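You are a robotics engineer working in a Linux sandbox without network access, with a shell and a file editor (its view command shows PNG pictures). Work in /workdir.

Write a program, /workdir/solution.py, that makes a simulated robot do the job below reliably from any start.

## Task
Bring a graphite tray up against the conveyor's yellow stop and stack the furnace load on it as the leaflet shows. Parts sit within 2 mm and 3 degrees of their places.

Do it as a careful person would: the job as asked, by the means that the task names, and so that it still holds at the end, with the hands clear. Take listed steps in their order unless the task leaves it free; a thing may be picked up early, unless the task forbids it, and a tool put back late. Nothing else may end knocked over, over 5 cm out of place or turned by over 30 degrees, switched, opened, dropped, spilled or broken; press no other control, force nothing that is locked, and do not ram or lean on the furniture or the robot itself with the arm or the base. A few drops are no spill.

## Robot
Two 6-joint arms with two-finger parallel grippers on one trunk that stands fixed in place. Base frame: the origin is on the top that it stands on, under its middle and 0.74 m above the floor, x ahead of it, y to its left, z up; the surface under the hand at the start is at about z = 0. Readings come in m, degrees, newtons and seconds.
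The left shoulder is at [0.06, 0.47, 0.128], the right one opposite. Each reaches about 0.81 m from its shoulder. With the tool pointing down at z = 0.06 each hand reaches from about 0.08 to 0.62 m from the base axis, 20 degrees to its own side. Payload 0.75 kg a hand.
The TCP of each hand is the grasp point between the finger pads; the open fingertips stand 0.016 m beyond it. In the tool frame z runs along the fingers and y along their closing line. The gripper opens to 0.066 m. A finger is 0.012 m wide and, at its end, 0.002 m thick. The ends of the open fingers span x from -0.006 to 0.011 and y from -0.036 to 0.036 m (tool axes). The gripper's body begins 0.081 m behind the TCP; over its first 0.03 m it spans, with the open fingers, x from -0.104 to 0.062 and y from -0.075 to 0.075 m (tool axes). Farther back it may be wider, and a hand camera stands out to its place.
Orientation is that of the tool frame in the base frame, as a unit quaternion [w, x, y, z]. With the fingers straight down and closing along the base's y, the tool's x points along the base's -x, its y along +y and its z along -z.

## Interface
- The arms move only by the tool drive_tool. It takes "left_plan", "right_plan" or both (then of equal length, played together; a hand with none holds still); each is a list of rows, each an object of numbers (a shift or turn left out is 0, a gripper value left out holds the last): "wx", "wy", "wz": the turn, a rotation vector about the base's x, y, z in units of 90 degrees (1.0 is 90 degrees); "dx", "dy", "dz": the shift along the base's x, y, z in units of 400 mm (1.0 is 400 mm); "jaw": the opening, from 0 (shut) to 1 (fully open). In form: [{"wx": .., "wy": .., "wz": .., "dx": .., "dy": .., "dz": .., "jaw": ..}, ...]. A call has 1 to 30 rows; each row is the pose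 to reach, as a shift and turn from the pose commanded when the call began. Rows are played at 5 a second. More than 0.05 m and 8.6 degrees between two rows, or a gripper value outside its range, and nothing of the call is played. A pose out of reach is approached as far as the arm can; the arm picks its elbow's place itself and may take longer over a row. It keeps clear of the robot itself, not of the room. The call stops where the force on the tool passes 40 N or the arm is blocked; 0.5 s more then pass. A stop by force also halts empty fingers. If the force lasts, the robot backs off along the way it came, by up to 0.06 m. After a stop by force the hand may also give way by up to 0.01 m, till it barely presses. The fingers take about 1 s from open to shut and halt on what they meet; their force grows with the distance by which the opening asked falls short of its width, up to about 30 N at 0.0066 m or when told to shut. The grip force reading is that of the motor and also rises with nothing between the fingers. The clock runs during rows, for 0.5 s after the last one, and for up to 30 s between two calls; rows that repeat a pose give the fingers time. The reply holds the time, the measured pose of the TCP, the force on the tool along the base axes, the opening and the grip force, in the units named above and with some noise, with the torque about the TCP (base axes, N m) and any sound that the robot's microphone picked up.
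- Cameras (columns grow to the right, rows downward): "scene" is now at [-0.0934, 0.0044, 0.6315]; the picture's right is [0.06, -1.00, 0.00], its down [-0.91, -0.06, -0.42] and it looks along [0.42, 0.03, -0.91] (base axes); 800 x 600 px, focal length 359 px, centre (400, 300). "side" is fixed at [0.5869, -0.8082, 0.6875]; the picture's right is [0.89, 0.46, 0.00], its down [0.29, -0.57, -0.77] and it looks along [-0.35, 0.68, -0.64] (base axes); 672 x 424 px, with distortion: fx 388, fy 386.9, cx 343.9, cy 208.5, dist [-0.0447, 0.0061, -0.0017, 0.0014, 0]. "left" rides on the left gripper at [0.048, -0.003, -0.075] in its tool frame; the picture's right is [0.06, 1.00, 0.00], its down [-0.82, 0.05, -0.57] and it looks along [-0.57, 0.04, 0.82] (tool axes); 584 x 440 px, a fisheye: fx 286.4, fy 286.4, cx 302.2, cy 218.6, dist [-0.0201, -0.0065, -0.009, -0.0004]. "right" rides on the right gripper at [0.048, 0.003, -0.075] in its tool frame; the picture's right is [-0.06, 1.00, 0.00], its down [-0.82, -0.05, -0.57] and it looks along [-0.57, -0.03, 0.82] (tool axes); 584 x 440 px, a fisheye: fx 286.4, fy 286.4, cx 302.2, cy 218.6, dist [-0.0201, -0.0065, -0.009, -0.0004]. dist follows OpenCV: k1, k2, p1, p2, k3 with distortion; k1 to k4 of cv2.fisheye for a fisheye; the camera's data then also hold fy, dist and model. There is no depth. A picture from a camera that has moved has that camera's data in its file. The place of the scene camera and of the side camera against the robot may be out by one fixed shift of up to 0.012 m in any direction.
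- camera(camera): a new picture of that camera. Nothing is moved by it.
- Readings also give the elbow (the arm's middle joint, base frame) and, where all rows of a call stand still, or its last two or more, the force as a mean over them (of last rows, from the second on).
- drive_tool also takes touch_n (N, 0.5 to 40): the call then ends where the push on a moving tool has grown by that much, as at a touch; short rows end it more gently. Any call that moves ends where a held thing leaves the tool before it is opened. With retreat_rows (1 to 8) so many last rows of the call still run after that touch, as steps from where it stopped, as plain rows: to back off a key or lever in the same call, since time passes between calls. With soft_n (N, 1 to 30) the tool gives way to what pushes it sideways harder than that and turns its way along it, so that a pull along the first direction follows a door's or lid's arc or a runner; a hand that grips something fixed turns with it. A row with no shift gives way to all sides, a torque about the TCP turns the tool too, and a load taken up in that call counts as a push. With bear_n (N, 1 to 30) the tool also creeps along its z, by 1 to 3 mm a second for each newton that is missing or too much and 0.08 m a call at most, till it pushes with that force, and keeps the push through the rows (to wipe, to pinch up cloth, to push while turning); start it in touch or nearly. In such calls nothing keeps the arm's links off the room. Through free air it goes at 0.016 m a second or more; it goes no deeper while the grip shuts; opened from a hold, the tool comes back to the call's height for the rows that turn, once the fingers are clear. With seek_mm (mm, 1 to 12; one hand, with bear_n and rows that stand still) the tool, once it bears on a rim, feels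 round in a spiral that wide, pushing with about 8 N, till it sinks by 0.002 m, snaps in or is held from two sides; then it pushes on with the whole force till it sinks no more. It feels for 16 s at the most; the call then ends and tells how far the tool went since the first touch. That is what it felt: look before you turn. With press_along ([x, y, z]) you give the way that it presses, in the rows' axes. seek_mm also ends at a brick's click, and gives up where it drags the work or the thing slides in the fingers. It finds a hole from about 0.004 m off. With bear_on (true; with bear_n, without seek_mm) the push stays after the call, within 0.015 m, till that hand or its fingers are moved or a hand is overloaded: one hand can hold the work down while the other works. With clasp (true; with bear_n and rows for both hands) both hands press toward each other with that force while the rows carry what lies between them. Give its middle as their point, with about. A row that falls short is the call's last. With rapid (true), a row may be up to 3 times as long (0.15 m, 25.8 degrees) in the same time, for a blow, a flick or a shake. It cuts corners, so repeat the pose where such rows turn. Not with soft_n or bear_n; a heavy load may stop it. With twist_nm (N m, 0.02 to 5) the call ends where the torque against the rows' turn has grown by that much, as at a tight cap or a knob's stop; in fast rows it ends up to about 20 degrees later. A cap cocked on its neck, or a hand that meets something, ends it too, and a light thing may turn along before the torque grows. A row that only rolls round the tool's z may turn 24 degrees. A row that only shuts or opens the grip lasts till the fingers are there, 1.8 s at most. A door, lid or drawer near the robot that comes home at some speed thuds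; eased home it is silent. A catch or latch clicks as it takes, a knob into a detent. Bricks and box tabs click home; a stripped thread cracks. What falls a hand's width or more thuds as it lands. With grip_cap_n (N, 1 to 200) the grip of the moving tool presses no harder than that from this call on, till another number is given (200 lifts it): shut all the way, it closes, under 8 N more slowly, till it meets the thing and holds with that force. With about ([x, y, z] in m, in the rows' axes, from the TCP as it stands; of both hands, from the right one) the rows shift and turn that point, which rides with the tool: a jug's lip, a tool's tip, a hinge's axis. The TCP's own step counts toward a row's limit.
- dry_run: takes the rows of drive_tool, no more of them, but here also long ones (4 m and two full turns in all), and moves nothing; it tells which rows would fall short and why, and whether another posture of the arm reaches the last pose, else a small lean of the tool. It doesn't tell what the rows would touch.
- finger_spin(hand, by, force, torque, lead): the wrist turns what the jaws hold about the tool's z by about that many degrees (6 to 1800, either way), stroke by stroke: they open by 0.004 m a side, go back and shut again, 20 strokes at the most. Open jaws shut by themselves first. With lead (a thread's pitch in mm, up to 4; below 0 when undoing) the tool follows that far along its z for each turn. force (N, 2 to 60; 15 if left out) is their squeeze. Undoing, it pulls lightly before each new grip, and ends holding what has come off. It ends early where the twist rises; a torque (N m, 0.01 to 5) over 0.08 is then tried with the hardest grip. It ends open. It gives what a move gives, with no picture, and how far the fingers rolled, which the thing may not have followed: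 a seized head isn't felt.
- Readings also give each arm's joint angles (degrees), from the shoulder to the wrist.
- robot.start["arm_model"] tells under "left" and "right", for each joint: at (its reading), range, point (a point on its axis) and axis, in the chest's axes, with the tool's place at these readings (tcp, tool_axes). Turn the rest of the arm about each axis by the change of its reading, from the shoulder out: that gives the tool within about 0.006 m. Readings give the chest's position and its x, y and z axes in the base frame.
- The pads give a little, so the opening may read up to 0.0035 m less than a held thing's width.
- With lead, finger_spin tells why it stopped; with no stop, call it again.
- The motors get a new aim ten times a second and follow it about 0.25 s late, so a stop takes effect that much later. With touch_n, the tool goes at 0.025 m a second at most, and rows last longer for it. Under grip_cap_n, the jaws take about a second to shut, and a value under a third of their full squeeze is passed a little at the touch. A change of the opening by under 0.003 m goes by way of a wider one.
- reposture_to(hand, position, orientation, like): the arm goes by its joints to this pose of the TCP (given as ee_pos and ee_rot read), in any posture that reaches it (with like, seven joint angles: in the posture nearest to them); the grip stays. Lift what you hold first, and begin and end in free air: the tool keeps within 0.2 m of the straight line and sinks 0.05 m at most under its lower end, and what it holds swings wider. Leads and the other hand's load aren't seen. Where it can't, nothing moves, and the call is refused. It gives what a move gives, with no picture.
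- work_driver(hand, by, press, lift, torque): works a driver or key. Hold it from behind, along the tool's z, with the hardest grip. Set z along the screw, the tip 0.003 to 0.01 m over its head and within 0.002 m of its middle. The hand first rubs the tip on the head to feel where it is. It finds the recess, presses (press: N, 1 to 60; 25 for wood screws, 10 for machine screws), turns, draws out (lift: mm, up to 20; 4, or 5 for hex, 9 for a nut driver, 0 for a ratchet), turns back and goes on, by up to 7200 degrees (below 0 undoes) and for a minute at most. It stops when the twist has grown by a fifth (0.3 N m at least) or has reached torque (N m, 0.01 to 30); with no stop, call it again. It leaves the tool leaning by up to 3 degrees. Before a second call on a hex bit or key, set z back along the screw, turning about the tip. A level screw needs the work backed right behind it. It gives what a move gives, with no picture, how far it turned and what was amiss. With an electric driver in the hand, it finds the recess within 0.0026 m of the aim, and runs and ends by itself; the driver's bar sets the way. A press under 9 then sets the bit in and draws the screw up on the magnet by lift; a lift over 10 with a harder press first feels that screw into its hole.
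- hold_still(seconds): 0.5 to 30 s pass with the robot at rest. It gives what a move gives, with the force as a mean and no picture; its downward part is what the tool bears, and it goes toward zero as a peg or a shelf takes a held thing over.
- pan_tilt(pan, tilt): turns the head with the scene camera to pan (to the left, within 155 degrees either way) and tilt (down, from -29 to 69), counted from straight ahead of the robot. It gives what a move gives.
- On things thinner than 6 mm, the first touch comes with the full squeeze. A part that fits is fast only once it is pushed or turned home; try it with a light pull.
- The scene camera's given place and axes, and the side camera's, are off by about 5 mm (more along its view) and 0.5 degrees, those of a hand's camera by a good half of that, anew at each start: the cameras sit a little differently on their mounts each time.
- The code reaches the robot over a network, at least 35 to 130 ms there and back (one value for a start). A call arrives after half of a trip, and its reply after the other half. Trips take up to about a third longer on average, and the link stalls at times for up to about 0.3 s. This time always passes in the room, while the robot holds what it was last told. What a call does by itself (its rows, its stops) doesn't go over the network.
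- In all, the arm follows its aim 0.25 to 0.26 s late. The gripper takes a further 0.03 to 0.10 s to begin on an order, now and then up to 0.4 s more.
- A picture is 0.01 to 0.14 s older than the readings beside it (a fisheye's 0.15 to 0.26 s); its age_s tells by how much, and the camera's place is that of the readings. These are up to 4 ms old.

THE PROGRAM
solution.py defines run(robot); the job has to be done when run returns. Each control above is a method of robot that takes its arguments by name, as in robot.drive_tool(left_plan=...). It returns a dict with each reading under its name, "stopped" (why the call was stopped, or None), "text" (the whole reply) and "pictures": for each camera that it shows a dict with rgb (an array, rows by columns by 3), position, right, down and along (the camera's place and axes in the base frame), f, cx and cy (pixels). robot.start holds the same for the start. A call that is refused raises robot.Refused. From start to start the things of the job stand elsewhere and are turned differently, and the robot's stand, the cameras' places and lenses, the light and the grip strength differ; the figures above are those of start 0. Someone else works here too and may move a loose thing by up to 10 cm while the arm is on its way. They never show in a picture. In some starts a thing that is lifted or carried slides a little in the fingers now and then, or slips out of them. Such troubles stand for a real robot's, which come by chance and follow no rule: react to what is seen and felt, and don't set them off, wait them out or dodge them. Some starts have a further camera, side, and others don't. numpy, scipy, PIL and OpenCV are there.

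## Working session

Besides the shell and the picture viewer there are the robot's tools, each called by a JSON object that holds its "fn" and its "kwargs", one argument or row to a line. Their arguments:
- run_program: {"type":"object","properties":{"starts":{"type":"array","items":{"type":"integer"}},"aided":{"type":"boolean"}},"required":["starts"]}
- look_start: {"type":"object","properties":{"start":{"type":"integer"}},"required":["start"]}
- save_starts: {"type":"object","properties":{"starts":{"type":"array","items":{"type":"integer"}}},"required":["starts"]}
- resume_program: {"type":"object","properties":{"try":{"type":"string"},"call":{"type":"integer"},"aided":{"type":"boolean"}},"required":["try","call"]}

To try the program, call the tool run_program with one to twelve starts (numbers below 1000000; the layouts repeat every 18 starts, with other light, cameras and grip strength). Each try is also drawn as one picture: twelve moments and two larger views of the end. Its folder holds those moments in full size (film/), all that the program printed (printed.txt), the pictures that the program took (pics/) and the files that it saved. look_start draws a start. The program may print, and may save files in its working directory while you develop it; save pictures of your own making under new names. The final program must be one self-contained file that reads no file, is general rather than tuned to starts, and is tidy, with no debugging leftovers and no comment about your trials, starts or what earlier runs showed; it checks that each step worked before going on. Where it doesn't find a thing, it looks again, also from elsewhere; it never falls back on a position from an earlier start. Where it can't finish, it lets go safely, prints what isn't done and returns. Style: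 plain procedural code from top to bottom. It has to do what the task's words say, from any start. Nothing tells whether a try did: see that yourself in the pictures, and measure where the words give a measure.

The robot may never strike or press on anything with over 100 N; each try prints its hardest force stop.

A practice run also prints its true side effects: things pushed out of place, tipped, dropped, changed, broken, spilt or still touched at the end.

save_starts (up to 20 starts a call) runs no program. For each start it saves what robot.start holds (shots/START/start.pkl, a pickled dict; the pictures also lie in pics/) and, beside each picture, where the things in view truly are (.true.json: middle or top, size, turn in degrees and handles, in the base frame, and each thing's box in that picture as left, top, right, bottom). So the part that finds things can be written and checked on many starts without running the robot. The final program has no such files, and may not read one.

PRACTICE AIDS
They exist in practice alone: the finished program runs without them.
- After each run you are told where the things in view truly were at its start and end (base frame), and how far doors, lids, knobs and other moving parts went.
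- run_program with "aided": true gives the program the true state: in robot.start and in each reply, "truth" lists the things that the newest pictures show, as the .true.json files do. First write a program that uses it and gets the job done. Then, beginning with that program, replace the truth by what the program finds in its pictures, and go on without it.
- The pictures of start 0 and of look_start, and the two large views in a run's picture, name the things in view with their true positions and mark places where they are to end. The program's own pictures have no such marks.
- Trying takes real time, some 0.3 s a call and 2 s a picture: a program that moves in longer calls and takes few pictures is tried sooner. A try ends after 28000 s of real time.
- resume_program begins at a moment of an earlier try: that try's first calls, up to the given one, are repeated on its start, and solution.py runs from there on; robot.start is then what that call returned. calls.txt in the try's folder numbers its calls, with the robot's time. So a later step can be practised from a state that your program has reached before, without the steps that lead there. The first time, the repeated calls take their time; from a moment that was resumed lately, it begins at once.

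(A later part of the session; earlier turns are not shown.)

```bash
cd /workdir && sed -n 1,420p src/c_see.py
```

```text
# ---------------------------------------------------------------- pictures

def project(pic, points):
    """The pixels of points in the camera's frame."""
    lens, (x, y, z) = pic.lens, np.moveaxis(points, -1, 0)
    if pic.fisheye:
        off = np.hypot(x, y) + 1e-12
        angle = np.minimum(np.arctan2(off, z), 1.3)
        scale = angle * np.polyval(np.r_[lens["dist"][::-1], 1], angle ** 2) / off
    else:
        scale = 1 / np.maximum(z, 1e-6)
    return np.stack([lens["f"] * x * scale + lens["cx"], lens.get("fy", lens["f"]) * y * scale + lens["cy"]], -1)


def rays(pic, pixels):
    """The directions of pixels in the camera's frame."""
    lens = pic.lens
    flat = (np.asarray(pixels, float) - (lens["cx"], lens["cy"])) / (lens["f"], lens.get("fy", lens["f"]))
    off = norm(flat, axis=-1, keepdims=True) + 1e-12
    angle = off if pic.fisheye else np.arctan(off)
    for _ in range(5 * pic.fisheye):
        angle = off / np.polyval(np.r_[lens["dist"][::-1], 1], np.minimum(angle, 1.3) ** 2)
    return np.concatenate([flat / off * np.sin(angle), np.cos(angle)], -1)


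def look_up(image, pixels, outside):
    column, row = np.moveaxis(np.round(pixels).astype(int), -1, 0)
    inside = (column >= 0) & (column < image.shape[1]) & (row >= 0) & (row < image.shape[0])
    return np.where(inside, image[row * inside, column * inside], outside)


def pixels_of(pic, points):
    return project(pic, carry(inv(pic.pose), points))


def spread_out(pic, flags):
    """Turns a flag for each of pic.rays into one for each pixel."""
    return flags.reshape(len(pic.rgb) // 4, -1).repeat(4, 0).repeat(4, 1)


def covered(pic, pose, solids, grow):
    """The pixels in which these solids show, from a camera at this pose."""
    return spread_out(pic, cast(pose[:3, 3], pic.rays @ pose[:3, :3].T, solids, grow)[1] >= 0)


def blur(image, sigma):
    return cv2.GaussianBlur(image, (0, 0), sigma)


def develop(data, arm=None):
    """A picture with its camera's pose, a softened copy, and a colour class for each pixel."""
    pic = Record(rgb=np.asarray(data["rgb"]), lens=data, fisheye=data.get("model") == "fisheye",
                 arm=arm, pose=camera_pose(data))
    rows, columns = pic.rgb.shape[:2]
    pic.rays = rays(pic, grid(np.arange(rows // 4), np.arange(columns // 4))[:, ::-1] * 4 + 1.5)
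    pic.soft = blur(pic.rgb.astype(np.float32), 0.6)
    red, green, blue = np.moveaxis(blur(pic.soft, 0.8), -1, 0)
    total = red + green + blue + 30
    greenness = (green - np.maximum(red, blue)) / total
    pic.classes = np.select([greenness > 0.04, (np.minimum(red, green) - blue) / total > 0.12,
                             ((blue - red) / total > 0.11) & (greenness < 0.02)], [GREEN, YELLOW, BLUE], GREY).astype(np.uint8)
    pic.inside = np.zeros((rows, columns), bool)
    pic.inside[5:-5, 5:-5] = True
    if arm:
        pic.joints, pic.opening = arm.joints, arm.opening
        pic.pose = tool_at(arm) @ arm.mount
        pic.inside &= np.hypot(*np.meshgrid(np.arange(columns) - data["cx"], np.arange(rows) - data["cy"])) < 279
        pic.classes[covered(pic, arm.mount, finger_solids(arm.opening), 3.5 * MM)] = UNSEEN
    pic.classes[~pic.inside] = UNSEEN
    return pic


def search(score, spread, rounds=8):
    """The best-scoring vector, sought by repeated sampling from a shrinking cloud."""
    best = np.zeros(len(spread))
    for _ in range(rounds):
        trials = RANDOM.multivariate_normal(best, spread, 200)
        elite = trials[np.argsort(-score(trials))[:20]]
        best, spread = elite.mean(0), 0.7 * np.cov(elite.T) + 0.3 * spread
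    return best


def edge_peaks(pic, pixels, normals, dark, reach):
    """The four strongest edges (or dark lines) across each pixel: their offsets and strengths."""
    offsets = np.arange(-reach - 2, reach + 2.1, 0.5)
    profile = 0
    for along in (-1.2, 0, 1.2):
        spots = (pixels + along * normals[:, ::-1] * (1, -1))[:, None] + offsets[:, None] * normals[:, None]
        columns, rows = spots[..., 0].astype(np.float32), spots[..., 1].astype(np.float32)
        profile = profile + cv2.remap(pic.soft, columns, rows, cv2.INTER_CUBIC, borderMode=cv2.BORDER_REPLICATE) / 3
    light = profile.mean(2)
    jump = np.sqrt(((profile[:, 5:-3] - profile[:, 3:-5]) ** 2).mean(2))
    dent = 0.7 * np.minimum(light[:, 8:], light[:, :-8]) + 0.3 * np.maximum(light[:, 8:], light[:, :-8]) - light[:, 4:-4]
    response = np.where(dark[:, None], dent, jump)
    before, here, after = response[:, :-2], response[:, 1:-1], response[:, 2:]
    where = offsets[5:-5] + 0.25 * (before - after) / np.minimum(before - 2 * here + after, -1e-6)
    height = np.where((here > before) & (here >= after) & (here > 0), here, 0)
    best = np.argsort(-height, 1)[:, :4]
    height = np.take_along_axis(height, best, 1)
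    return np.take_along_axis(where, best, 1), height ** 2 / (height ** 2 + 9) * np.sqrt(height / (height[:, :1] + 1e-6))


def track(pic, bodies, poses_at, state, spread, scales):
    """Fits edge models to the picture. `poses_at(state)` puts each body in the camera's frame, the
    state is held to zero by `spread`, and edges are matched ever more narrowly by `scales` (pixels).
    Gives the state, the picture's information on it, and each body's matched and shown edge length."""
    def pixels_at(state, points):
        return project(pic, np.vstack([carry(pose, p) for pose, p in zip(poses_at(state), points)]))

    def across(state):
        return ((pixels_at(state, points) - pixels) * normals).sum(1)

    edges, points = np.vstack(bodies), [middles(body) for body in bodies]
    if not len(edges):
        return state, np.zeros_like(spread), np.zeros(len(bodies)), np.zeros(len(bodies))
    pixels = pixels_at(state, points)
    pieces = pixels_at(state, [body[:, 3:6] for body in bodies]) - pixels_at(state, [body[:, :3] for body in bodies])
    length = norm(pieces, axis=1) + 1e-9
    normals = pieces[:, ::-1] * (1, -1) / length[:, None]
    shown = edges[:, 7] * np.minimum(1, length / 3) * look_up(pic.inside, pixels, False)
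    offsets, strengths = edge_peaks(pic, pixels, normals, edges[:, 6] > 0, max(3, round(2.2 * scales[0])))
    slope = np.stack([across(state + nudge) / 1e-6 for nudge in 1e-6 * np.eye(len(state))], 1)
    prior = inv(spread)
    for scale in np.repeat(scales, 3):
        misses = offsets - across(state)[:, None]
        votes = strengths * np.exp(-0.5 * (misses / scale) ** 2)
        total = votes.sum(1)
        weight = shown * total / (total + 0.15) / max(0.6 * scale, 0.6) ** 2
        information = slope.T @ (slope * weight[:, None])
        pull = slope.T @ (weight * (votes * misses).sum(1) / (total + 1e-9))
        state = state + np.linalg.solve(information + prior, pull - prior @ state)
    matched = shown * (strengths * np.exp(-0.5 * (offsets - across(state)[:, None]) ** 2)).max(1)
    owner = np.repeat(np.arange(len(bodies)), [len(body) for body in bodies])
    return state, information, np.bincount(owner, matched, len(bodies)), np.bincount(owner, shown, len(bodies))


def in_sight(pic, camera, pose, edges, solids, farthest=0.42):
    """Those edges of a body that the camera can see past the fingers and the solids."""
    points = carry(pose, middles(edges))
    local = carry(inv(camera), points)
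    keep = (edges[:, 7] > 0) & (norm(local, axis=1) < farthest) & (look_up(pic.classes, project(pic, local), UNSEEN) != UNSEEN)
    keep[keep] = ~hidden(camera[:3, 3], points[keep], solids, -0.3 * MM)
    return edges[keep]


def tray_in_sight(w, pic, camera, tray, pose, solids):
    """The edges of a tray at this pose that the camera sees past the solids and out of the stop's
    shadow. Parts on it stand for their pockets, but count for less, as they have play in them."""
    eye, parts = carry(inv(pose), camera[:3, 3]), load_of(w, tray)
    edges, screens = tray_edges(eye, pose[2, 3] > RAIL_TOP + 8 * MM), tray_solids()
    if along_belt(w, pose) < TRAY_Y + 3 * MM and pose[2, 3] < STOP_TOP:
        edges = edges[middles(edges)[:, 1] > MM - TRAY_Y]
    for part in parts:
        edges = edges[norm(middles(edges)[:, :2] - part.place.seat[:2, 3], axis=1) > POCKET_RADIUS + MM]
        screens += placed(part.place.seat, part_solids(part.kind))
    bodies = [edges[~hidden(eye, middles(edges), screens, -0.3 * MM)]]
    for part in parts:
        at = part.place.seat[:3, 3]
        edges = part_edges(part.kind, eye - at) + np.r_[at, at, 0, 0]
        bodies.append(weighted(edges[(edges[:, 2] > 0) & ~hidden(eye, middles(edges), screens, -1.4 * MM)], 0.25))
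    return in_sight(pic, camera, pose, np.vstack(bodies), solids, 0.33)


# ---------------------------------------------------------------- calibration against the conveyor
# One covariance, w.doubt, covers both arms (joint offsets, camera mount and base: 18 numbers each),
# both trays (6 each) and the conveyor's place on the table (3).

def arm_doubt():
    return np.r_[DEG * np.array([1.5, 0.5, 0.5, 4, 2.5, 4]), MM * np.array([2.5, 2.5, 4]), [0.4 * DEG] * 3,
                 MM * np.array([4, 4, 3]), DEG * np.array([0.3, 0.3, 0.3])]


def renew_doubt(w, first, sigmas):
    rows = slice(first, first + len(sigmas))
    w.doubt[rows, :] = w.doubt[:, rows] = 0
    w.doubt[rows, rows] = np.diag(np.square(sigmas))


def doubt_tray(w, tray, shift, turn, lift=0.05 * MM, lean=0.02 * DEG):
    renew_doubt(w, 36 + 6 * tray.index, [shift, shift, lift, lean, lean, turn])


def camera_link(w, arm, joints):
    """How the camera, its mount and the two trays move against the conveyor with each calibrated number."""
    link, first = np.zeros((24, 51)), 18 * arm.index
    frames = [arm.base @ f for f in chain(arm, joints + arm.offsets)]
    camera = frames[-1] @ arm.mount
    axes = [(f[:3, axis], f[:3, 3]) for f, axis in zip(frames, JOINT_AXES)] + [(axis, arm.shoulder) for axis in np.eye(3)]
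    axes.append((-w.conveyor[:3, 2], w.conveyor[:3, 3]))
    for column, (axis, point) in zip([first + i for i in (0, 1, 2, 3, 4, 5, 15, 16, 17)] + [50], axes):
        link[:6, column] = np.r_[np.cross(axis, camera[:3, 3] - point) @ camera[:3, :3], axis @ camera[:3, :3]]
    link[:3, first + 12:first + 15] = camera[:3, :3].T
    link[:6, first + 6:first + 12] = link[6:12, first + 6:first + 12] = np.eye(6)
    link[12:, 36:48] = np.eye(12)
    link[:3, 48:50] = -camera[:3, :3].T @ w.conveyor[:3, :2]
    return link


def put_tray(w, tray, pose):
    """Notes a tray's pose, and with it those of the parts on it."""
    tray.pose = pose
    for part in load_of(w, tray):
        part.pose = pose @ part.place.seat


def correct(w, change):
    for arm, part in zip(w.arms, change[:36].reshape(2, 18)):
        arm.offsets = arm.offsets + part[:6]
        arm.mount = arm.mount @ twist(part[6:12])
        arm.base = frame(arm.shoulder) @ twist(part[12:]) @ frame(-arm.shoulder) @ arm.base
    shift = w.conveyor @ planar(change[48:]) @ inv(w.conveyor)
    w.conveyor = shift @ w.conveyor
    for tray in w.trays:
        put_tray(w, tray, shift @ tray.pose @ twist(change[36 + 6 * tray.index:][:6]))


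def align_colours(w, pic, camera, spread):
    """A rough correction of the camera's pose that lays the conveyor's colours over the picture's."""
    across, along = np.linspace(-0.08, 0.08, 14), np.arange(-0.1, BELT_END, 0.012)
    marks = [(grid(across, (-0.021, -0.012, -0.003), [STOP_TOP]), (-2, 3, -2, -2, 0)),
             (grid(across, (STOP_BACK, 0), (0.052, 0.061)), (-2, 3, -2, -2, 0)),
             (grid(across, (-0.035, -0.05, -0.075, -0.11), [0]), (0, -3, -2, 1, 0)),
             (grid(across, (0.008, 0.02, 0.04, 0.07), [BELT_TOP]), (0.5, -3, 1, -2, 0)),
             (grid((-0.103, -0.092, 0.092, 0.103), along[6:], [RAIL_TOP]), (1, -2, -1, -1, 0.4)),
             (grid((-0.085, -0.05, 0.05, 0.085), along[9:], [BELT_TOP]), (0.6, -2, 1, -1, 0.4)),
             (grid((-0.15, -0.125, -0.11, 0.11, 0.125, 0.15), along, [0]), (-0.5, -2, -1, 1, 0.4))]
    points = carry(w.conveyor, np.vstack([points for points, _ in marks]))
    agreement = np.vstack([np.tile(scores, (len(points), 1)) for points, scores in marks])
    eye = camera[:3, 3]
    keep = (norm(points - eye, axis=1) < 0.45) & ~hidden(eye, points, placed(w.conveyor, conveyor_solids()), -MM)
    points, agreement, firmness = points[keep], agreement[keep], inv(spread)

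    def score(trials):
        classes = look_up(pic.classes, project(pic, carry(inv(camera @ twist(trials)), points)), UNSEEN)
        return agreement[np.arange(len(points)), classes].sum(1) - 3 * ((trials @ firmness) * trials).sum(1)

    return search(score, spread, 10)


def fit_scene(w, pic):
    """Fits the conveyor, the trays and the fingers to a hand's picture and refines the calibration.
    A further picture from the same posture starts where the last one ended, and tells about the trays
    alone. Leaves in pic.trays the pose of each tray that was found, as the calibrated arm would reach it."""
    arm, other = pic.arm, w.arms[1 - pic.arm.index]
    repeated = np.abs(pic.joints - arm.pictured_at).max() < 0.2 * DEG
    pic.pose, link = tool_at(arm, pic.joints) @ arm.mount, camera_link(w, arm, pic.joints)
    camera = pic.pose @ arm.unexplained if repeated else pic.pose
    noise = np.repeat([0.35 * MM, 0.1 * DEG, 0.2 * MM, 0.1 * DEG] + [0.1 * MM, 0.04 * DEG] * 2, 3)
    play = link[:, 18 * arm.index:][:, :6] * JOINT_PLAY
    spread = link @ w.doubt @ link.T + play @ play.T + np.diag(noise ** 2)
    fingers = finger_edges(pic.opening)[:None if arm.fingers_found and not arm.holds else 0]
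    trays_at = [along_belt(w, tray.pose) for tray in w.trays]
    lost = np.trace(spread[3:6, 3:6]) > (1.3 * DEG) ** 2
    pic.conveyor, pic.trays, pic.fitted = pic.pose @ inv(camera) @ w.conveyor, {}, False

    def screens(*but):
        held = [holder.holds for holder in w.arms if holder.holds and not any(holder.holds is thing for thing in but)]
        return obstacles(w, *but) + placed(tool_at(other), finger_solids(other.opening)) + sum(map(thing_solids, held), [])

    def poses_at(state):
        back = inv(camera @ twist(state[:6]))
        return ([back @ w.conveyor, inv(arm.mount @ twist(state[6:12]))]
                + [back @ tray.pose @ twist(state[12 + 6 * tray.index:][:6]) for tray in trays])

    sure = np.diag(spread)[np.arange(24) % 6 < 3].max() < (1.5 * MM) ** 2
    for tries in range(6 if lost else 1 + sure):
        trays, state = list(w.trays), np.zeros(24)
        if lost:
            state = spread[:, :6] @ np.linalg.solve(spread[:6, :6], align_colours(w, pic, camera, 1.5 * spread[:6, :6]))
        for scales in ([6, 4, 2.5], [3, 2, 1.3], [1.3, 0.9])[int(sure and not tries):]:
            here = camera @ twist(state[:6])
            poses = [here @ pose for pose in poses_at(state)]
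            edges = conveyor_edges(carry(inv(poses[0]), here[:3, 3]), trays_at)
            bodies = [in_sight(pic, here, poses[0], edges, screens()), fingers]
            bodies += [tray_in_sight(w, pic, here, tray, pose, screens(tray, *load_of(w, tray)))
                       for tray, pose in zip(trays, poses[2:])]
            state, information, matched, shown = track(pic, bodies, poses_at, state, spread, scales)
            if scales[0] == 3:
                trays = [tray for tray, m, s in zip(trays, matched[2:], shown[2:]) if s > 20 and m > 0.35 * s]
        pic.matched, pic.shown = matched, shown
        share = (matched.sum() - matched[1]) / (shown.sum() - shown[1] + 1e-9)
        needed = 0.8 if lost else 0.5 if share > 0.75 else 0.7
        pic.fitted = shown.sum() - shown[1] > 60 and share > 0.55 and matched[0] >= needed * shown[0] - 10
        if pic.fitted:
            break
    else:
        return
    gain = w.doubt @ link.T
    conveyor, _, *seen = poses_at(state)
    learns = np.full(51, not repeated)
    learns[36:48] = True
    correct(w, learns * (gain @ np.linalg.solve(spread, state)))
    w.doubt -= (learns[:, None] | learns) * (gain @ np.linalg.solve(np.eye(24) + information @ spread, information) @ gain.T)
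    w.doubt = (w.doubt + w.doubt.T) / 2
    pic.pose = tool_at(arm, pic.joints) @ arm.mount
    pic.conveyor = pic.pose @ conveyor
    arm.pictured_at, arm.unexplained = pic.joints, inv(pic.pose) @ w.conveyor @ inv(conveyor)
    pic.trays = {tray.index: pic.pose @ pose for tray, pose, m, s in zip(trays, seen, matched[2:], shown[2:])
                 if s > 30 and m > 0.58 * s}


def tray_in(w, pic, tray):
    """The tray's pose for the picture's arm: as the picture shows it, or else as it was last known."""
    return pic.trays.get(tray.index, pic.conveyor @ inv(w.conveyor) @ tray.pose)


def photo(w, arm):
    pic = develop(w.robot.camera(camera=arm.name)["pictures"][arm.name], arm)
    carriers = [other for other in w.arms if other.holds and other.holds.kind == "tray"]
    for other in carriers:
        doubt_tray(w, other.holds, 3 * MM, DEG, 2 * MM, 1.5 * DEG)
    fit_scene(w, pic)
    for other in carriers:
        if other.holds.index in pic.trays:
            other.grip = inv(tool_at(other)) @ pic.trays[other.holds.index]
    for other in w.arms:
        take_reading(other, other.reading)
    return pic


def view_of(w, arm, point, span, turn=0.0, tilt=-15 * DEG):
    """Joint angles from which the hand's camera sees the point, as near as can be to this distance,
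    this turn away from the arm's own heading and this tilt; and the cost of that view."""
    options = grid(DEG * np.arange(-150, 151, 15), DEG * np.arange(-30, 46, 7.5), span + np.array([-0.04, 0, 0.04, 0.09]))
    sight = np.array([TIP_X, 0, TIP_Z]) - arm.mount[:3, 3]
    poses = frame(point) @ pointing(heading_to(arm, point) + options[:, 0], options[:, 1])
    poses = poses @ frame(-arm.mount[:3, 3] - options[:, 2:] * sight / norm(sight))
    joints = joints_for(arm, poses)
    costs = 0.3 * strain(arm, joints) + np.abs(options - (turn, tilt, span)) @ (1 / (45 * DEG), 1 / (15 * DEG), 1 / 0.04)
    solids, points = obstacles(w) + [loose_parts_layer()], hand_points(FULL_OPENING)
    around, screens = hoop(14 * MM, 0, 6) + point, room_solids(w)
    around = around[distance(around, screens) > 0]
    best, found = np.inf, None
    for i in np.argsort(costs):
        if costs[i] >= best:
            break
        cost = costs[i] + 1.5 * hidden((poses[i] @ arm.mount)[:3, 3], around, screens).sum()
        if cost < best and clearance(poses[i], points, solids) > 22 * MM and clearance(poses[i], points, w.fixtures) > 35 * MM:
            best, found = cost, joints[i]
    return best, found


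def look_at(w, arms, point, span, turn=0.0, tilt=-15 * DEG):
    """A picture of the point by whichever of these arms has the better view, or None."""
    views = [view_of(w, arm, point, span, turn, tilt) + (arm,) for arm in arms]
    for _, joints, arm in sorted(views, key=lambda view: view[0] + 1.5 * view[2].parked):
        if joints is not None and route(w, arm, joints, FULL_OPENING)[1] < 4 * MM:
            go(w, arm, joints, FULL_OPENING)
            return photo(w, arm)
    return None


def sight_conveyor(pic):
    """The conveyor's rough pose: a yellow bar of the stop's size with green belt on one side."""
    cell = 4 * MM
    spots = grid(np.arange(-0.1, 0.8, cell), np.arange(-0.7, 0.7, cell), [STOP_TOP - 0.01])
    classes = look_up(pic.classes, pixels_of(pic, spots), UNSEEN)
    count, blobs = cv2.connectedComponents((classes == YELLOW).reshape(round(0.9 / cell), -1).astype(np.uint8))
    across = np.linspace(-0.08, 0.08, 9)
    marks = [(YELLOW, grid(across, (-0.02, -0.012, -0.004), [STOP_TOP])), (YELLOW, grid(across, (STOP_BACK, 0), [0.058])),
             (GREEN, grid(across, (0.02, 0.03, 0.04), [BELT_TOP])),
             (GREY, grid((-0.097, 0.097), np.arange(0, 0.5, 0.02), [RAIL_TOP])),
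             (BLUE, grid((-0.15, 0.15), np.arange(-0.05, 0.45, 0.02), [0]))]

    def agreement(poses):
        return sum((look_up(pic.classes, pixels_of(pic, carry(poses, points)), UNSEEN) == colour).mean(-1)
                   for colour, points in marks)

    best, found, spread = 3.0, None, np.diag([0.012, 0.02, 4 * DEG]) ** 2
    for blob in range(1, count):
        cells = spots[blobs.ravel() == blob, :2]
        if 100 < len(cells) < 2500:
            along = np.linalg.eigh(np.cov(cells.T))[1][:, 1]
            for side in (0, np.pi):
                guess = frame(np.r_[cells.mean(0), 0], (0, 0, np.arctan2(along[1], along[0]) + side)) @ frame((0, 0.02, 0))
                pose = guess @ planar(search(lambda trials: agreement(guess @ planar(trials)), spread))
                if agreement(pose) > best:
                    best, found = agreement(pose), pose
    return found


def find_conveyor(w):
    """Looks with the scene camera, and failing that with each hand from several places."""
    for arm, spot in [(None, None)] * 2 + list(product(w.arms, [(0.3, -0.1, 0), (0.3, 0.1, 0), (0.3, -0.3, 0), (0.3, 0.3, 0)])):
        if arm:
            joints = view_of(w, arm, spot, 0.38, tilt=0.0)[1]
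            if joints is None:
                continue
            go(w, arm, joints)
        name = arm.name if arm else "scene"
        pose = sight_conveyor(develop(w.robot.camera(camera=name)["pictures"][name], arm))
        if pose is not None:
            w.conveyor, w.card = pose, pose @ frame((RAIL_OUT + 0.02, 0.19, 0))
            renew_doubt(w, 48, [15 * MM, 15 * MM, 2 * DEG])
            return
    raise Setback("the conveyor was not found")


def tray_on_belt(w, pics, others):
    """The rough pose of a tray besides these others, as a stretch of the belt that shows no green."""
    stations = np.arange(0, BELT_END, 2 * MM)
    green, seen = np.zeros(len(stations)), np.zeros(len(stations))
    for pic in pics:
        spots = carry(w.conveyor, grid(np.linspace(-0.06, 0.06, 13), stations, [BELT_TOP + 3 * MM]))
        classes = look_up(pic.classes, pixels_of(pic, spots), UNSEEN)
        weight = (classes != UNSEEN) * ((pic.pose[2, 3] - BELT_TOP) / norm(spots - pic.pose[:3, 3], axis=1)) ** 6
        green += (weight * (classes == GREEN)).reshape(13, -1).sum(0)
        seen += weight.reshape(13, -1).sum(0)
    green, known = green / (seen + 1e-9), seen > 0.3
    centres = stations[(stations > TRAY_Y - 4 * MM) & (stations < BELT_END - TRAY_Y)]
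    off = np.abs(stations - centres[:, None])
    on, beside = (off < TRAY_Y) & known, (off > TRAY_Y) & (off < TRAY_Y + 14 * MM) & known
    scores = ((beside * green).sum(1) - (on * green).sum(1)) / 14 - (on.sum(1) < 90)
    for tray in others:
        scores[np.abs(centres - along_belt(w, tray.pose)) < 2 * TRAY_Y - 6 * MM] = -1
    return w.conveyor @ frame((0, centres[np.argmax(scores)], BELT_TOP + TRAY_THICK)) if scores.max() > 0.1 else None


def find_trays(w, pics):
    for index in range(len(w.trays), 2):
```

```bash
cd /workdir && sed -n 420,730p src/c_see.py; ls runs/035_start117/pics | grep -E "^(62[35]|63[149]|643|77[248]|78[18]|79[158]|808|812)_"
```

```text
    for index in range(len(w.trays), 2):
        pose = tray_on_belt(w, pics, w.trays)
        if pose is not None:
            w.trays.append(Record(kind="tray", index=index, pose=pose, held=False))
            doubt_tray(w, w.trays[-1], 4 * MM, DEG)


def find_card(w, pics):
    """Locates the leaflet as a rectangle that is brighter in red than what is around it."""
    slant = np.hypot(1, CARD_LEAN)
    outline = rectangle(0, CARD_TOP * slant, -CARD_HALF, CARD_HALF, 0, (14, 20))
    outward = np.cross(outline[:, 3:6] - outline[:, :3], (0, 0, 1))
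    outward /= norm(outward, axis=1, keepdims=True)
    plane = spin(1, -np.arctan2(1, CARD_LEAN))
    strips = [np.vstack([carry(plane, middles(outline) + side * width * outward) for width in (0.005, 0.015, 0.035)])
              for side in (-1, 1)]
    reds = [np.where((pic.classes == UNSEEN) | covered(pic, pic.pose, placed(w.conveyor, conveyor_solids()), 2 * MM),
                     np.nan, np.log(pic.soft[..., 0] + 10)) for pic in pics]
    guess = w.conveyor @ frame((RAIL_OUT + 0.08, 0.19, 0))

    def contrast(trials):
        total = 0
        for pic, red in zip(pics, reds):
            inner, outer = (look_up(red, pixels_of(pic, carry(guess @ planar(trials), strip)), np.nan) for strip in strips)
            total = total + np.nansum(np.clip(inner - outer, -0.5, 0.8), -1)
        return total

    found = search(contrast, np.diag([0.04, 0.06, 8 * DEG]) ** 2, 10)
    if contrast(found) > 30:
        w.card = guess @ planar(found)
    return contrast(found) > 30


def find_fingers(arm, pics):
    """Shifts the camera on its mount until the fingers' outline is darker inside than outside."""
    light = np.log(np.mean([pic.soft.sum(2) for pic in pics], 0) + 30)
    edges = finger_edges(pics[0].opening)
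    starts, ends = (project(pics[0], carry(inv(arm.mount), edges[:, i:i + 3])).reshape(2, -1, 2) for i in (0, 3))
    outward = (ends - starts)[..., ::-1] * (1, -1)
    outward *= (outward * (starts - starts.mean(1, keepdims=True))).sum(2, keepdims=True)
    outward = (outward / norm(outward, axis=2, keepdims=True)).reshape(-1, 2)

    def contrast(shifts):
        pixels = project(pics[0], carry(inv(arm.mount @ frame(shifts)), middles(edges)))
        steps = [look_up(light, pixels + width * outward, 0) - look_up(light, pixels - width * outward, 0)
                 for width in (1.5, 4, 9)]
        return np.clip(steps, -0.3, 0.3).sum((0, -1))

    arm.mount = arm.mount @ frame(max((search(contrast, np.eye(3) * (5 * MM) ** 2, 10) for _ in range(3)), key=contrast))
    arm.fingers_found = True


def calibrate(w, arm, views):
    """Looks at the conveyor from several sides, then fits all those pictures afresh with what they taught.
    A view is a place along the belt, a distance, and the hand's turn and tilt in degrees."""
    before, conveyor, doubt, trays = dict(vars(arm)), w.conveyor, w.doubt.copy(), list(w.trays)
    for _ in range(3):
        pics = [look_at(w, [arm], carry(w.conveyor, (0, along, BELT_TOP + 0.02)), span, turn * DEG, tilt * DEG)
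                for along, span, turn, tilt in views]
        pics = sorted(filter(None, pics), key=lambda pic: pic.fitted)
        if pics:
            find_fingers(arm, pics)
        for _ in range(2):
            find_trays(w, [pic for pic in pics if pic.fitted])
            renew_doubt(w, 18 * arm.index, arm_doubt())
            for pic in pics:
                fit_scene(w, pic)
        if sum(pic.fitted and pic.matched[1] > 0.57 * pic.shown[1] for pic in pics) >= len(views) - 1:
            return pics
        arm.offsets, arm.base, arm.mount, arm.fingers_found = before["offsets"], before["base"], before["mount"], False
        w.conveyor, w.doubt, w.trays = conveyor, doubt.copy(), list(trays)
        views = [(along + 0.02, span + 0.03, -turn, tilt - 7) for along, span, turn, tilt in views]
    raise Setback(f"the {arm.name} arm could not be calibrated")


# ---------------------------------------------------------------- finding the things

def fit_thing(w, pic, kind, pose, sigmas, but=None):
    """Fits a part or a tray from a first guess, within these errors of its shift and of its turn.
    Gives its pose, the share of its edges that are in sight, and how well those match."""
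    spread, state = np.diag(np.square(sigmas)), np.zeros(6)
    solids = [solid for solid in obstacles(w, but, *load_of(w, but)) if distance([pose[:3, 3]], [solid])[0] < 0.12]
    back, span = inv(pic.pose), norm(pose[:3, 3] - pic.pose[:3, 3])
    wide = np.clip(max(sigmas[:2]) / span * pic.lens["f"], 1.3, 5)

    def poses_at(state):
        return [back @ frame(state[:3]) @ pose @ frame(turn=state[3:])]

    for scales in ([wide, (wide + 1.3) / 2, 1.3], [1.3, 0.9]):
        here = pic.pose @ poses_at(state)[0]
        if kind == "tray":
            body = edges = tray_in_sight(w, pic, pic.pose, but, here, solids)
        else:
            edges = part_edges(kind, carry(inv(here), pic.pose[:3, 3]))
            body = in_sight(pic, pic.pose, here, edges, solids)
        state, _, matched, shown = track(pic, [body], poses_at, state, spread, scales)
    return Record(kind=kind, pose=pic.pose @ poses_at(state)[0], sight=len(body) / max(1, len(edges)), span=span,
                  match=matched[0] / (shown[0] + 1e-9), evidence=matched[0] - 0.5 * shown[0])


def part_sigmas(shift, lift, lean):
    return [shift, shift, lift, lean, lean, 1e-5]


def refind_tray(w, tray):
    """Looks for a tray that has been moved along the belt, or has fallen onto what lay below it."""
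    along, others = along_belt(w, tray.pose), [other for other in w.trays if other is not tray]
    last, flat = tray.pose, BELT_TOP + TRAY_THICK
    put_tray(w, tray, raised(last, -1))
    pics = [look_at(w, w.arms[:1], carry(w.conveyor, (0, along + shift, flat)), 0.26, RANDOM.uniform(25, 55) * DEG)
            for shift in (-0.1, 0.06, 0)]
    pics = list(filter(None, pics))
    guesses = [pose for pose in [tray_on_belt(w, pics, others), last] if pose is not None]
    guesses += [w.conveyor @ frame((0, along + shift, flat + (front + rear) / 2), ((rear - front) / (2 * TRAY_Y), 0, 0))
                for front, rear, shift in MM * grid((0, 40, 20), (0, 40, 20), (0, 12, -12, 24, -24, 36, 48, 60))]
    best = Record(match=0, evidence=0, pose=last)
    for guess in guesses if pics else []:
        for _ in range(2):
            fit = fit_thing(w, pics[-1], "tray", guess, [4 * MM, 6 * MM, 5 * MM, 3 * DEG, 2 * DEG, 2 * DEG], tray)
            best, guess = max(best, fit, key=lambda f: f.evidence), fit.pose
        if best.match > 0.75:
            break
    put_tray(w, tray, best.pose)
    if best.match < 0.55:
        raise Setback("a tray was not found")
    doubt_tray(w, tray, 2 * MM, DEG, 2 * MM, DEG)
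    if abs(best.pose[2, 3] - flat) < 2.5 * MM and lean_of(best.pose) < 2 * DEG:
        put_tray(w, tray, frame(np.r_[best.pose[:2, 3], flat], turn_of(best.pose) * (0, 0, 1)))
        doubt_tray(w, tray, 2 * MM, DEG)
    for pic in pics[::-1]:
        fit_scene(w, pic)


def grounds(w):
    """What a loose part can rest on: the table, the belt and the trays, each with its height."""
    trays = [Record(solid=thing_solids(tray)[0], height=tray.pose[2, 3], tray=tray) for tray in w.trays if not tray.held]
    return [Record(solid=box(-1, 1, -1, 1, -1, 0), height=0, tray=None, colour=BLUE),
            Record(solid=placed(w.conveyor, conveyor_solids())[3], height=BELT_TOP, tray=None, colour=GREEN)] + trays


def pale_areas(pic, area, colour):
    """The pixels of an area of this colour that are paler than round about."""
    red, green, blue = np.moveaxis(blur(pic.soft, 0.8), -1, 0)
    depth = ((blue if colour == BLUE else green) - red) / (red + green + blue + 30)
    small, weight = depth[2::4, 2::4], (area & (depth > 0.04))[2::4, 2::4].astype(np.float32)
    around = 0.04
    for _ in range(3):
        plain = weight * (small > around - 0.025)
        around = (blur(plain * small, 12) + 1e-4 * small.max()) / (blur(plain, 12) + 1e-4)
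    return depth < cv2.resize(around, depth.shape[::-1]) - 0.05


def disc(radius):
    return cv2.getStructuringElement(cv2.MORPH_ELLIPSE, (2 * int(radius) + 1,) * 2)


def busy_areas(pic, area, tray):
    """The pixels of a tray among edges that are not its own. Its sheen makes brightness useless."""
    light = np.log(blur(pic.soft.sum(2), 0.8) + 30)
    edges = (cv2.morphologyEx(light, cv2.MORPH_GRADIENT, np.ones((3, 3))) > 0.14) * cv2.erode(area.astype(np.uint8), disc(3))
    pose = pic.trays.get(tray.index, tray.pose)
    own = tray_edges(carry(inv(pose), pic.pose[:3, 3]), True)
    pieces = pixels_of(pic, carry(pose, own[own[:, 7] > 0, :6].reshape(-1, 3))).reshape(-1, 2, 2)
    cv2.polylines(edges, list(np.round(pieces).astype(np.int32)), False, 0, 5)
    per_mm = pic.lens["f"] * MM / max(0.12, pic.pose[2, 3] - pose[2, 3])
    return cv2.morphologyEx(cv2.morphologyEx(edges, cv2.MORPH_CLOSE, disc(9 * per_mm)), cv2.MORPH_OPEN, disc(3 * per_mm)) > 0


def stands_out(pic, area, ground):
    """For each pixel of a ground's area: +1 where something seems to lie on it, else -1."""
    marked = busy_areas(pic, area, ground.tray) if ground.tray else pale_areas(pic, area, ground.colour)
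    return (area * (2 * marked - 1)).astype(np.float32)


def at_height(pic, pixels, height):
    directions = rays(pic, pixels) @ pic.pose[:3, :3].T
    return pic.pose[:3, 3] + directions * ((height - pic.pose[2, 3]) / np.minimum(directions[..., 2], -0.05))[..., None]


def match_outline(pic, evidence, kind, pose):
    """Slides a part's outline over the evidence; gives the best score and its pose."""
    centre = carry(pose, half_way(kind))
    per_mm = pic.lens["f"] * MM / norm(centre - pic.pose[:3, 3])
    half, reach = int(30 * per_mm), int(20 * per_mm)
    corner = np.round(pixels_of(pic, centre)).astype(int) - half
    outline = np.zeros((2 * half + 1, 2 * half + 1), np.uint8)
    for radius, bottom, top in SHAPES[kind].steps:
        corners = pixels_of(pic, carry(pose, np.vstack([hoop(radius, z, 24) for z in (bottom, top)]))) - corner
        cv2.fillConvexPoly(outline, cv2.convexHull(np.round(corners * 8).astype(np.int32)), 1, shift=3)
    halo = cv2.dilate(outline, disc(5 * per_mm)) - outline
    template = (outline / outline.sum() - halo / halo.sum()).astype(np.float32) / 2
    size = 2 * (half + reach) + 1
    window = cv2.warpAffine(evidence, np.c_[np.eye(2), reach - corner], (size, size))
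    _, score, _, at = cv2.minMaxLoc(cv2.matchTemplate(window, template, cv2.TM_CCORR))
    moved = at_height(pic, pixels_of(pic, centre) + at - reach, centre[2])
    return score, frame(moved - centre) @ pose


def identify(w, pic, evidence, spot, lacking, last):
    """The part that best explains a patch at this spot, or None. The kinds that are lacking are
    favoured, and so is the part that was last seen here; those alone may have fallen over or
    strayed onto the conveyor."""
    guesses = [(last.kind, last.pose)] if last else []
    for kind, shape in SHAPES.items():
        was_here = last is not None and last.kind == kind
        may_have_fallen = w.begun and (kind in lacking or was_here and fallen(last))
        for lean in [0] + (shape.falls if may_have_fallen else []) if spot[2] < MM or was_here or kind in lacking else []:
            outlines = [match_outline(pic, evidence, kind, frame(spot) @ resting(kind, heading, lean))
                        for heading in np.arange(18 if 0 < lean < np.pi else 1) * 20 * DEG]
            guesses += [(kind, pose) for outline, pose in sorted(outlines, key=lambda found: -found[0])[:4] if outline > 0.25]
    fits, uneven, solids = [], spot[2] > BELT_TOP + MM, obstacles(w)
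    for kind, pose in guesses:
        sigmas = part_sigmas(2 * MM, 1.5 * MM if uneven else MM, (8 if abs(pose[2, 2]) < 0.7 else 4 if uneven else 0.2) * DEG)
        fit = fit_thing(w, pic, kind, pose, sigmas)
        as_before = last is not None and last.kind == kind and fit.pose[:3, 2] @ last.pose[:3, 2] > 0.9
        fit.score = fit.match + max(0.3 * as_before, match_outline(pic, evidence, kind, fit.pose)[0])
        fit.score -= 0.1 * fallen(fit) + 0.1 * (kind not in lacking and not as_before)
        in_free_space = distance([centre_of(fit)], solids)[0] > 4 * MM
        if in_free_space and fit.sight > 0.5 and fit.match > 0.5 and fit.score > (0.9 if as_before else 1.1):
            fits.append(fit)
    return max(fits, key=lambda fit: fit.score, default=None)


def open_view(w, pic, points):
    """Which points the picture shows well enough to find a part there."""
    reach = points - pic.pose[:3, 3]
    good = (norm(reach, axis=1) < 0.4) & (-reach[:, 2] > 0.6 * norm(reach, axis=1))
    for corner in hoop(15 * MM, 0, 4):
        good &= look_up(pic.classes, pixels_of(pic, points + corner), UNSEEN) != UNSEEN
    good[good] = ~hidden(pic.pose[:3, 3], points[good], room_solids(w) + [thing_solids(tray)[0] for tray in w.trays])
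    return good


def patches(w, pic, evidence, height):
    """The spots at this height where something of a part's size stands out."""
    steps = np.arange(-110, 111) * 3 * MM
    spots = grid(pic.pose[0, 3] + steps, pic.pose[1, 3] + steps, [height + 0.01])
    plan = look_up(evidence, pixels_of(pic, spots), 0).reshape(len(steps), -1).astype(np.float32)
    blob = blur(plan, 3) - blur(plan, 9)
    peaks = np.flatnonzero((blob > 0.3) & (blob == cv2.dilate(blob, np.ones((9, 9)))) & (blur(plan, 3) > -0.2))
    peaks = peaks[open_view(w, pic, spots[peaks])]
    return list(spots[peaks[np.argsort(-blob.ravel()[peaks])]] - (0, 0, 0.01))


def loose_parts(w):
    return [part for part in w.parts if not part.held and not part.place]


def lacking_kinds(w):
    return [kind for kind, shape in SHAPES.items() if sum(part.kind == kind for part in w.parts) < shape.count]


def forget(w, part):
    w.parts = [other for other in w.parts if other is not part]
    w.last_seen = centre_of(part)


def note_parts(w, pic):
    """Brings the list of loose parts up to date with what the picture shows."""
    loose, eye, last_seen = loose_parts(w), pic.pose[:3, 3], w.last_seen
    centres = np.array([centre_of(part) for part in loose]).reshape(-1, 3)
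    doubted = [part for part, shown, centre in zip(loose, open_view(w, pic, centres), centres)
               if shown and norm(centre - eye) < max(0.25, part.span)]
    lacking = lacking_kinds(w)
    astray = w.begun and (lacking or any(centre_of(part)[2] > BELT_TOP for part in doubted))
    for part in doubted:
        forget(w, part)
    surfaces = grounds(w)[:None if astray else 1]
    which = cast(eye, pic.rays @ pic.pose[:3, :3].T, [ground.solid for ground in surfaces] + obstacles(w), 1.5 * MM)[1]
    for index, ground in enumerate(surfaces):
        evidence = stands_out(pic, spread_out(pic, which == index) & (pic.classes != UNSEEN), ground)
        known = [(np.r_[centre_of(part)[:2], ground.height], part) for part in doubted
                 if 0 < centre_of(part)[2] - ground.height < 30 * MM]
        for spot, last in known + [(spot, None) for spot in patches(w, pic, evidence, ground.height)]:
            if any(norm(centre_of(part) - spot - (0, 0, 0.01)) < 20 * MM for part in w.parts):
                continue
            fit = identify(w, pic, evidence, spot, lacking, last)
            if fit is None or any(norm(centre_of(part) - centre_of(fit)) < 19 * MM for part in w.parts):
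                continue
            same = [part for part in doubted if norm(centre_of(part) - centre_of(fit)) < 12 * MM]
            part = same[0] if same else Record(span=np.inf, held=False, place=None, moves=0, failures=0, tried=[])
            if fit.span < 1.3 * part.span or norm(centre_of(part) - centre_of(fit)) > 4 * MM:
                part.kind, part.pose, part.span = fit.kind, fit.pose, fit.span
            w.parts.append(part)
            doubted = [other for other in doubted if other is not part]
    w.last_seen = centre_of(doubted[0]) if doubted else last_seen


def seek_parts(w, enough, radius=1.0):
    """Looks outward from where a part was last seen, until enough is found or all has been seen."""
    cells = grid(np.arange(-0.02, 0.68, 0.02), np.arange(-0.56, 0.59, 0.02), [0.01])
    for ground in sorted(grounds(w), key=lambda ground: ground.height) if w.begun else []:
        over = distance(cells * (1, 1, 0) + (0, 0, ground.height - 5 * MM), [ground.solid]) < 0
        cells[over, 2] = ground.height + 0.01
    reach = np.min([norm(cells[:, :2] - arm.shoulder[:2], axis=1) for arm in w.arms], 0)
    centre = w.last_seen[:2]
    cells = cells[(reach < 0.69) & (distance(cells, room_solids(w)) > 8 * MM) & (norm(cells[:, :2] - centre, axis=1) < radius)]
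    while len(cells) and not enough():
        worth = np.exp(-norm(cells[:, :2] - centre, axis=1) / 0.15)
        target = np.argmax((norm(cells[:, None] - cells, axis=2) < 0.1) @ worth)
        pic = look_at(w, w.arms, cells[target], RANDOM.uniform(0.22, 0.28) if w.begun else 0.28, RANDOM.uniform(-30, 30) * DEG)
        done = norm(cells - cells[target], axis=1) < (0.03 if pic else 0.06)
        if pic:
            note_parts(w, pic)
            done |= open_view(w, pic, cells)
        cells = cells[~done]
    return enough()


639_left.json
639_left.png
643_left.json
643_left.png
781_right.json
781_right.png
788_right.json
788_right.png
808_left.json
808_left.png
```

```bash
cd /workdir && cat dbg.py | head -70; ls runs/035_start117/pics/*.png | sed 's/.*\///' | tr '\n' ' ' | cut -c1-4000 | tail -c 1500; sed -n 1,140p src/a_base.py
```

```text
"""Development wrapper: records replies so that a run can be replayed offline."""
import pickle, time, sys, os, traceback, numpy as np, cv2
class Tap:
    def __init__(s, robot):
        s._r=robot; s.start=robot.start; s.Refused=robot.Refused; s.n=0; s.t=0; s.f=open('calls.pkl','wb'); s._put('start',{},robot.start); s.truth=robot.start.get('truth')
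    def _put(s,name,kw,r):
        r=dict(r)
        if r.get('pictures'): r['pictures']={k:{**p,'rgb':cv2.imencode('.png',np.asarray(p['rgb']))[1]} for k,p in r['pictures'].items()}
        pickle.dump((name,kw,r),s.f); s.f.flush()
    def __getattr__(s,name):
        def call(**kw):
            r=getattr(s._r,name)(**kw); s.n+=1; s.t=r.get('t',s.t); s.truth=r.get('truth',s.truth); s._put(name,kw,r); return r
        return call
def calls(folder):
    f=open(folder+'/calls.pkl','rb')
    while True:
        try: name,kw,r=pickle.load(f)
        except Exception: return
        if r.get('pictures'): r['pictures']={k:{**p,'rgb':cv2.imdecode(p['rgb'],1)} for k,p in r['pictures'].items()}
        yield name,kw,r
class End(BaseException): pass
class Replay:
    class Refused(Exception): pass
    def __init__(s,folder):
        s.it=calls(folder); s.start=next(s.it)[2]; s.n=0; s.t=0; s.truth=s.start.get('truth')
    def __getattr__(s,name):
        def call(**kw):
            try: n,k,r=next(s.it)
            except StopIteration: raise End('end')
            if n!=name: raise End(f'diverged at {s.n}: {name} vs {n}')
            s.n+=1; s.t=r.get('t',s.t); s.truth=r.get('truth',s.truth); return r
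        return call
g 557_right.png 561_right.png 563_right.png 566_right.png 570_right.png 575_right.png 577_right.png 581_right.png 584_right.png 589_right.png 593_right.png 597_right.png 600_right.png 602_right.png 604_right.png 606_right.png 608_right.png 610_right.png 612_right.png 614_right.png 616_right.png 619_left.png 622_left.png 628_left.png 630_left.png 639_left.png 643_left.png 645_left.png 648_left.png 653_left.png 655_left.png 664_left.png 668_left.png 670_left.png 674_left.png 679_left.png 681_left.png 687_left.png 690_left.png 695_left.png 700_left.png 702_left.png 704_left.png 706_left.png 708_left.png 710_left.png 712_left.png 714_left.png 716_left.png 720_left.png 725_left.png 727_left.png 734_left.png 737_left.png 743_left.png 745_left.png 751_left.png 755_left.png 758_right.png 762_right.png 767_right.png 769_right.png 773_right.png 777_right.png 781_right.png 784_right.png 786_right.png 788_right.png 790_right.png 792_right.png 794_right.png 797_left.png 801_left.png 806_left.png 808_left.png 816_left.png 821_left.png 823_left.png 827_left.png 832_left.png 834_left.png 838_left.png 841_left.png 848_left.png 851_left.png 855_left.png 858_left.png 869_left.png 873_left.png 875_left.png 877_left.png 879_left.png 881_left.png 883_left.png 887_left.png 892_left.png 894_left.png 901_left.png 905_left.png 910_left.png 912_left.png 916_left.png 919_left.png 926_left.png 930_left.png 933_right.png 936_right.png 938_right.png 940_right.png 942_right.png 944_right.png 946_right.png 
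"""Brings a graphite tray up against the conveyor's stop and stacks the furnace load on it.

The load, as the leaflet shows it: six rings in the tray's pockets, four posts in its corner
seats, the second tray on the posts, and six bushes in that tray's pockets.

Both arms are calibrated against the conveyor from their own pictures. Things are located by
fitting models of their edges to those pictures, and every grip and path is checked against a
model of the room. Lengths are in metres and angles in radians; a pose is a 4 x 4 matrix.
"""
from itertools import product
from types import SimpleNamespace as Record

import cv2
import numpy as np
from numpy.linalg import inv, norm
from scipy.spatial import ConvexHull
from scipy.spatial.transform import Rotation

MM = 0.001
DEG = np.pi / 180

# The conveyor. Origin: on the table under the middle of the stop's inner face; y along the belt.
BELT_TOP, BELT_END = 46 * MM, 637 * MM
RAIL_IN, RAIL_OUT, RAIL_TOP, RAIL_START = 88.7 * MM, 105.8 * MM, 55.3 * MM, -29.4 * MM
STOP_HALF, STOP_BACK, STOP_TOP = 88.1 * MM, -23.7 * MM, 67.4 * MM

# A tray. Origin: the middle of its top face; y along its length.
TRAY_X, TRAY_Y, TRAY_THICK = 85 * MM, 122.5 * MM, 7 * MM
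HANDLE_X, HANDLE_Y, HANDLE_TOP = 6.6 * MM, 34.5 * MM, 19.2 * MM
POCKETS = [(x * MM, y * MM) for y in (58, 0, -58) for x in (48, -48)]
SEATS = [(x * MM, y * MM) for y in (104, -104) for x in (66, -66)]
POCKET_RADIUS, SEAT_RADIUS, HOLE_RADIUS, RECESS = 15.75 * MM, 10.6 * MM, 5.7 * MM, 3 * MM

# The parts. Origin: the middle of the bottom face. `steps` are (radius, bottom, top); `rims` and
# `bore` are the (radius, height) at which the rounded edges show; `tips` is the height of the
# fingertips in a grip, and `width` the size that they grip. Between the fingers, blur makes a part
# look nearer by `looms`. It rights itself from a lean of `rights`; a fallen one rests at one of
# the leans `falls` and is gripped at the height `waist`.
SHAPES = {
    "ring": Record(count=6, steps=MM * np.array([(15, 0, 14)]), tips=6.7 * MM, width=30 * MM,
                   looms=1.4 * MM, rights=41 * DEG, falls=[90 * DEG], waist=7 * MM,
                   rims=MM * np.array([(14.83, 1.2), (14.75, 12.85)]),
                   bore=MM * np.array([(9.1, 0.5), (9, 13.5)])),
    "post": Record(count=4, steps=MM * np.array([(10, 0, 33), (5, 33, 40)]), tips=19 * MM, width=20 * MM,
                   looms=0.5 * MM, rights=21 * DEG, falls=[90 * DEG], waist=20 * MM,
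                   rims=MM * np.array([(9.9, 0.3), (9.96, 32.7), (4.9, 33.2), (4.85, 37.7), (2.3, 39.8)]),
                   bore=[]),
    "bush": Record(count=6, steps=MM * np.array([(15, 0, 5), (10, 5, 22)]), tips=10.5 * MM, width=20 * MM,
                   looms=0.9 * MM, rights=41 * DEG, falls=[106 * DEG, 180 * DEG], waist=15 * MM,
                   rims=MM * np.array([(14.85, 1.2), (14.8, 4.2), (10.1, 5.3), (9.63, 21)]),
                   bore=MM * np.array([(6, 0.5), (6, 21.5)])),
}
TALLEST_PART, STOREY, STACK_TOP = 41 * MM, 37 * MM, 115 * MM

# The height of a post's pin, and the least by which a tray that is caught on one stays too high.
PIN, ON_A_PIN = 7 * MM, 4.5 * MM

# The leaflet, a card that leans back. Origin: the middle of its bottom edge; y along that edge.
CARD_HALF, CARD_TOP, CARD_LEAN = 210 * MM, 262 * MM, 0.55

# The hand and the arm. Joints: swing, shoulder, elbow, forearm roll, wrist pitch, tool roll.
FULL_OPENING, TIP_X, TIP_Z, PAD_Z = 66 * MM, 2 * MM, 16 * MM, 12 * MM
JOINT_AXES = (2, 1, 1, 0, 1, 0)
JOINT_LOW = DEG * np.array([-150, -178, 18, -120, 15, -168])
JOINT_HIGH = DEG * np.array([150, -11, 163, 120, 121, 168])
JOINT_SLACK = DEG * np.array([0.2, 0.55, 0.35, 0.15, 0.2, 0.15])
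JOINT_PLAY = DEG * np.array([0.1, 0.1, 0.1, 0.3, 0.3, 0.3])
JOINT_LEAD = DEG * np.array([1.0, 1.4, 1.8, 1.5, 1.8, 1.5])
TILTS = DEG * np.arange(-20, 31, 5)
HOVER = 50 * MM

# The bench stands in a corner: no part of an arm goes farther ahead or to the left than this.
LIMIT_AHEAD, LIMIT_LEFT = 0.72, 0.585

GREY, YELLOW, GREEN, BLUE, UNSEEN = range(5)
MOST_SETBACKS = 25
RANDOM = np.random.default_rng(0)


class Setback(Exception):
    """A step that did not work out."""


# ---------------------------------------------------------------- poses and solids

def frame(position=(0, 0, 0), turn=(0, 0, 0)):
    """The pose (or poses) with this position and rotation vector."""
    position, turn = np.broadcast_arrays(np.asarray(position, float), np.asarray(turn, float))
    pose = np.zeros(position.shape[:-1] + (4, 4))
    pose[..., :3, :3] = Rotation.from_rotvec(turn.reshape(-1, 3).copy()).as_matrix().reshape(turn.shape + (3,))
    pose[..., :3, 3] = position
    pose[..., 3, 3] = 1
    return pose


def twist(six):
    return frame(six[..., :3], six[..., 3:])


def planar(three):
    return twist(three @ np.eye(6)[[0, 1, 5]])


def spin(axis, angle):
    return frame(turn=np.multiply.outer(angle, np.eye(3)[axis]))


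def turn_of(pose):
    return Rotation.from_matrix(pose[..., :3, :3]).as_rotvec()


def lean_of(pose):
    return np.arccos(np.clip(pose[2, 2], -1, 1))


def carry(pose, points):
    """The points, given in the pose's own frame, in its parent frame."""
    points = np.asarray(points, float)
    if points.ndim == 1:
        return pose[..., :3, :3] @ points + pose[..., :3, 3]
    return points @ np.swapaxes(pose[..., :3, :3], -1, -2) + pose[..., None, :3, 3]


def raised(pose, height):
    return frame((0, 0, height)) @ pose


def box(x0, x1, y0, y1, z0, z1):
    """A solid is a list of planes, each with its outward normal."""
    return np.array([[-1, 0, 0, x0], [1, 0, 0, -x1], [0, -1, 0, y0], [0, 1, 0, -y1], [0, 0, -1, z0], [0, 0, 1, -z1]], float)


def drum(radius, z0, z1, sides=12):
    a = np.arange(sides) * 2 * np.pi / sides
    return np.vstack([np.c_[np.cos(a), np.sin(a), 0 * a, 0 * a - radius], [0, 0, -1, z0], [0, 0, 1, -z1]])


def hull(points):
    return np.unique(np.round(ConvexHull(points).equations, 7), axis=0)
```

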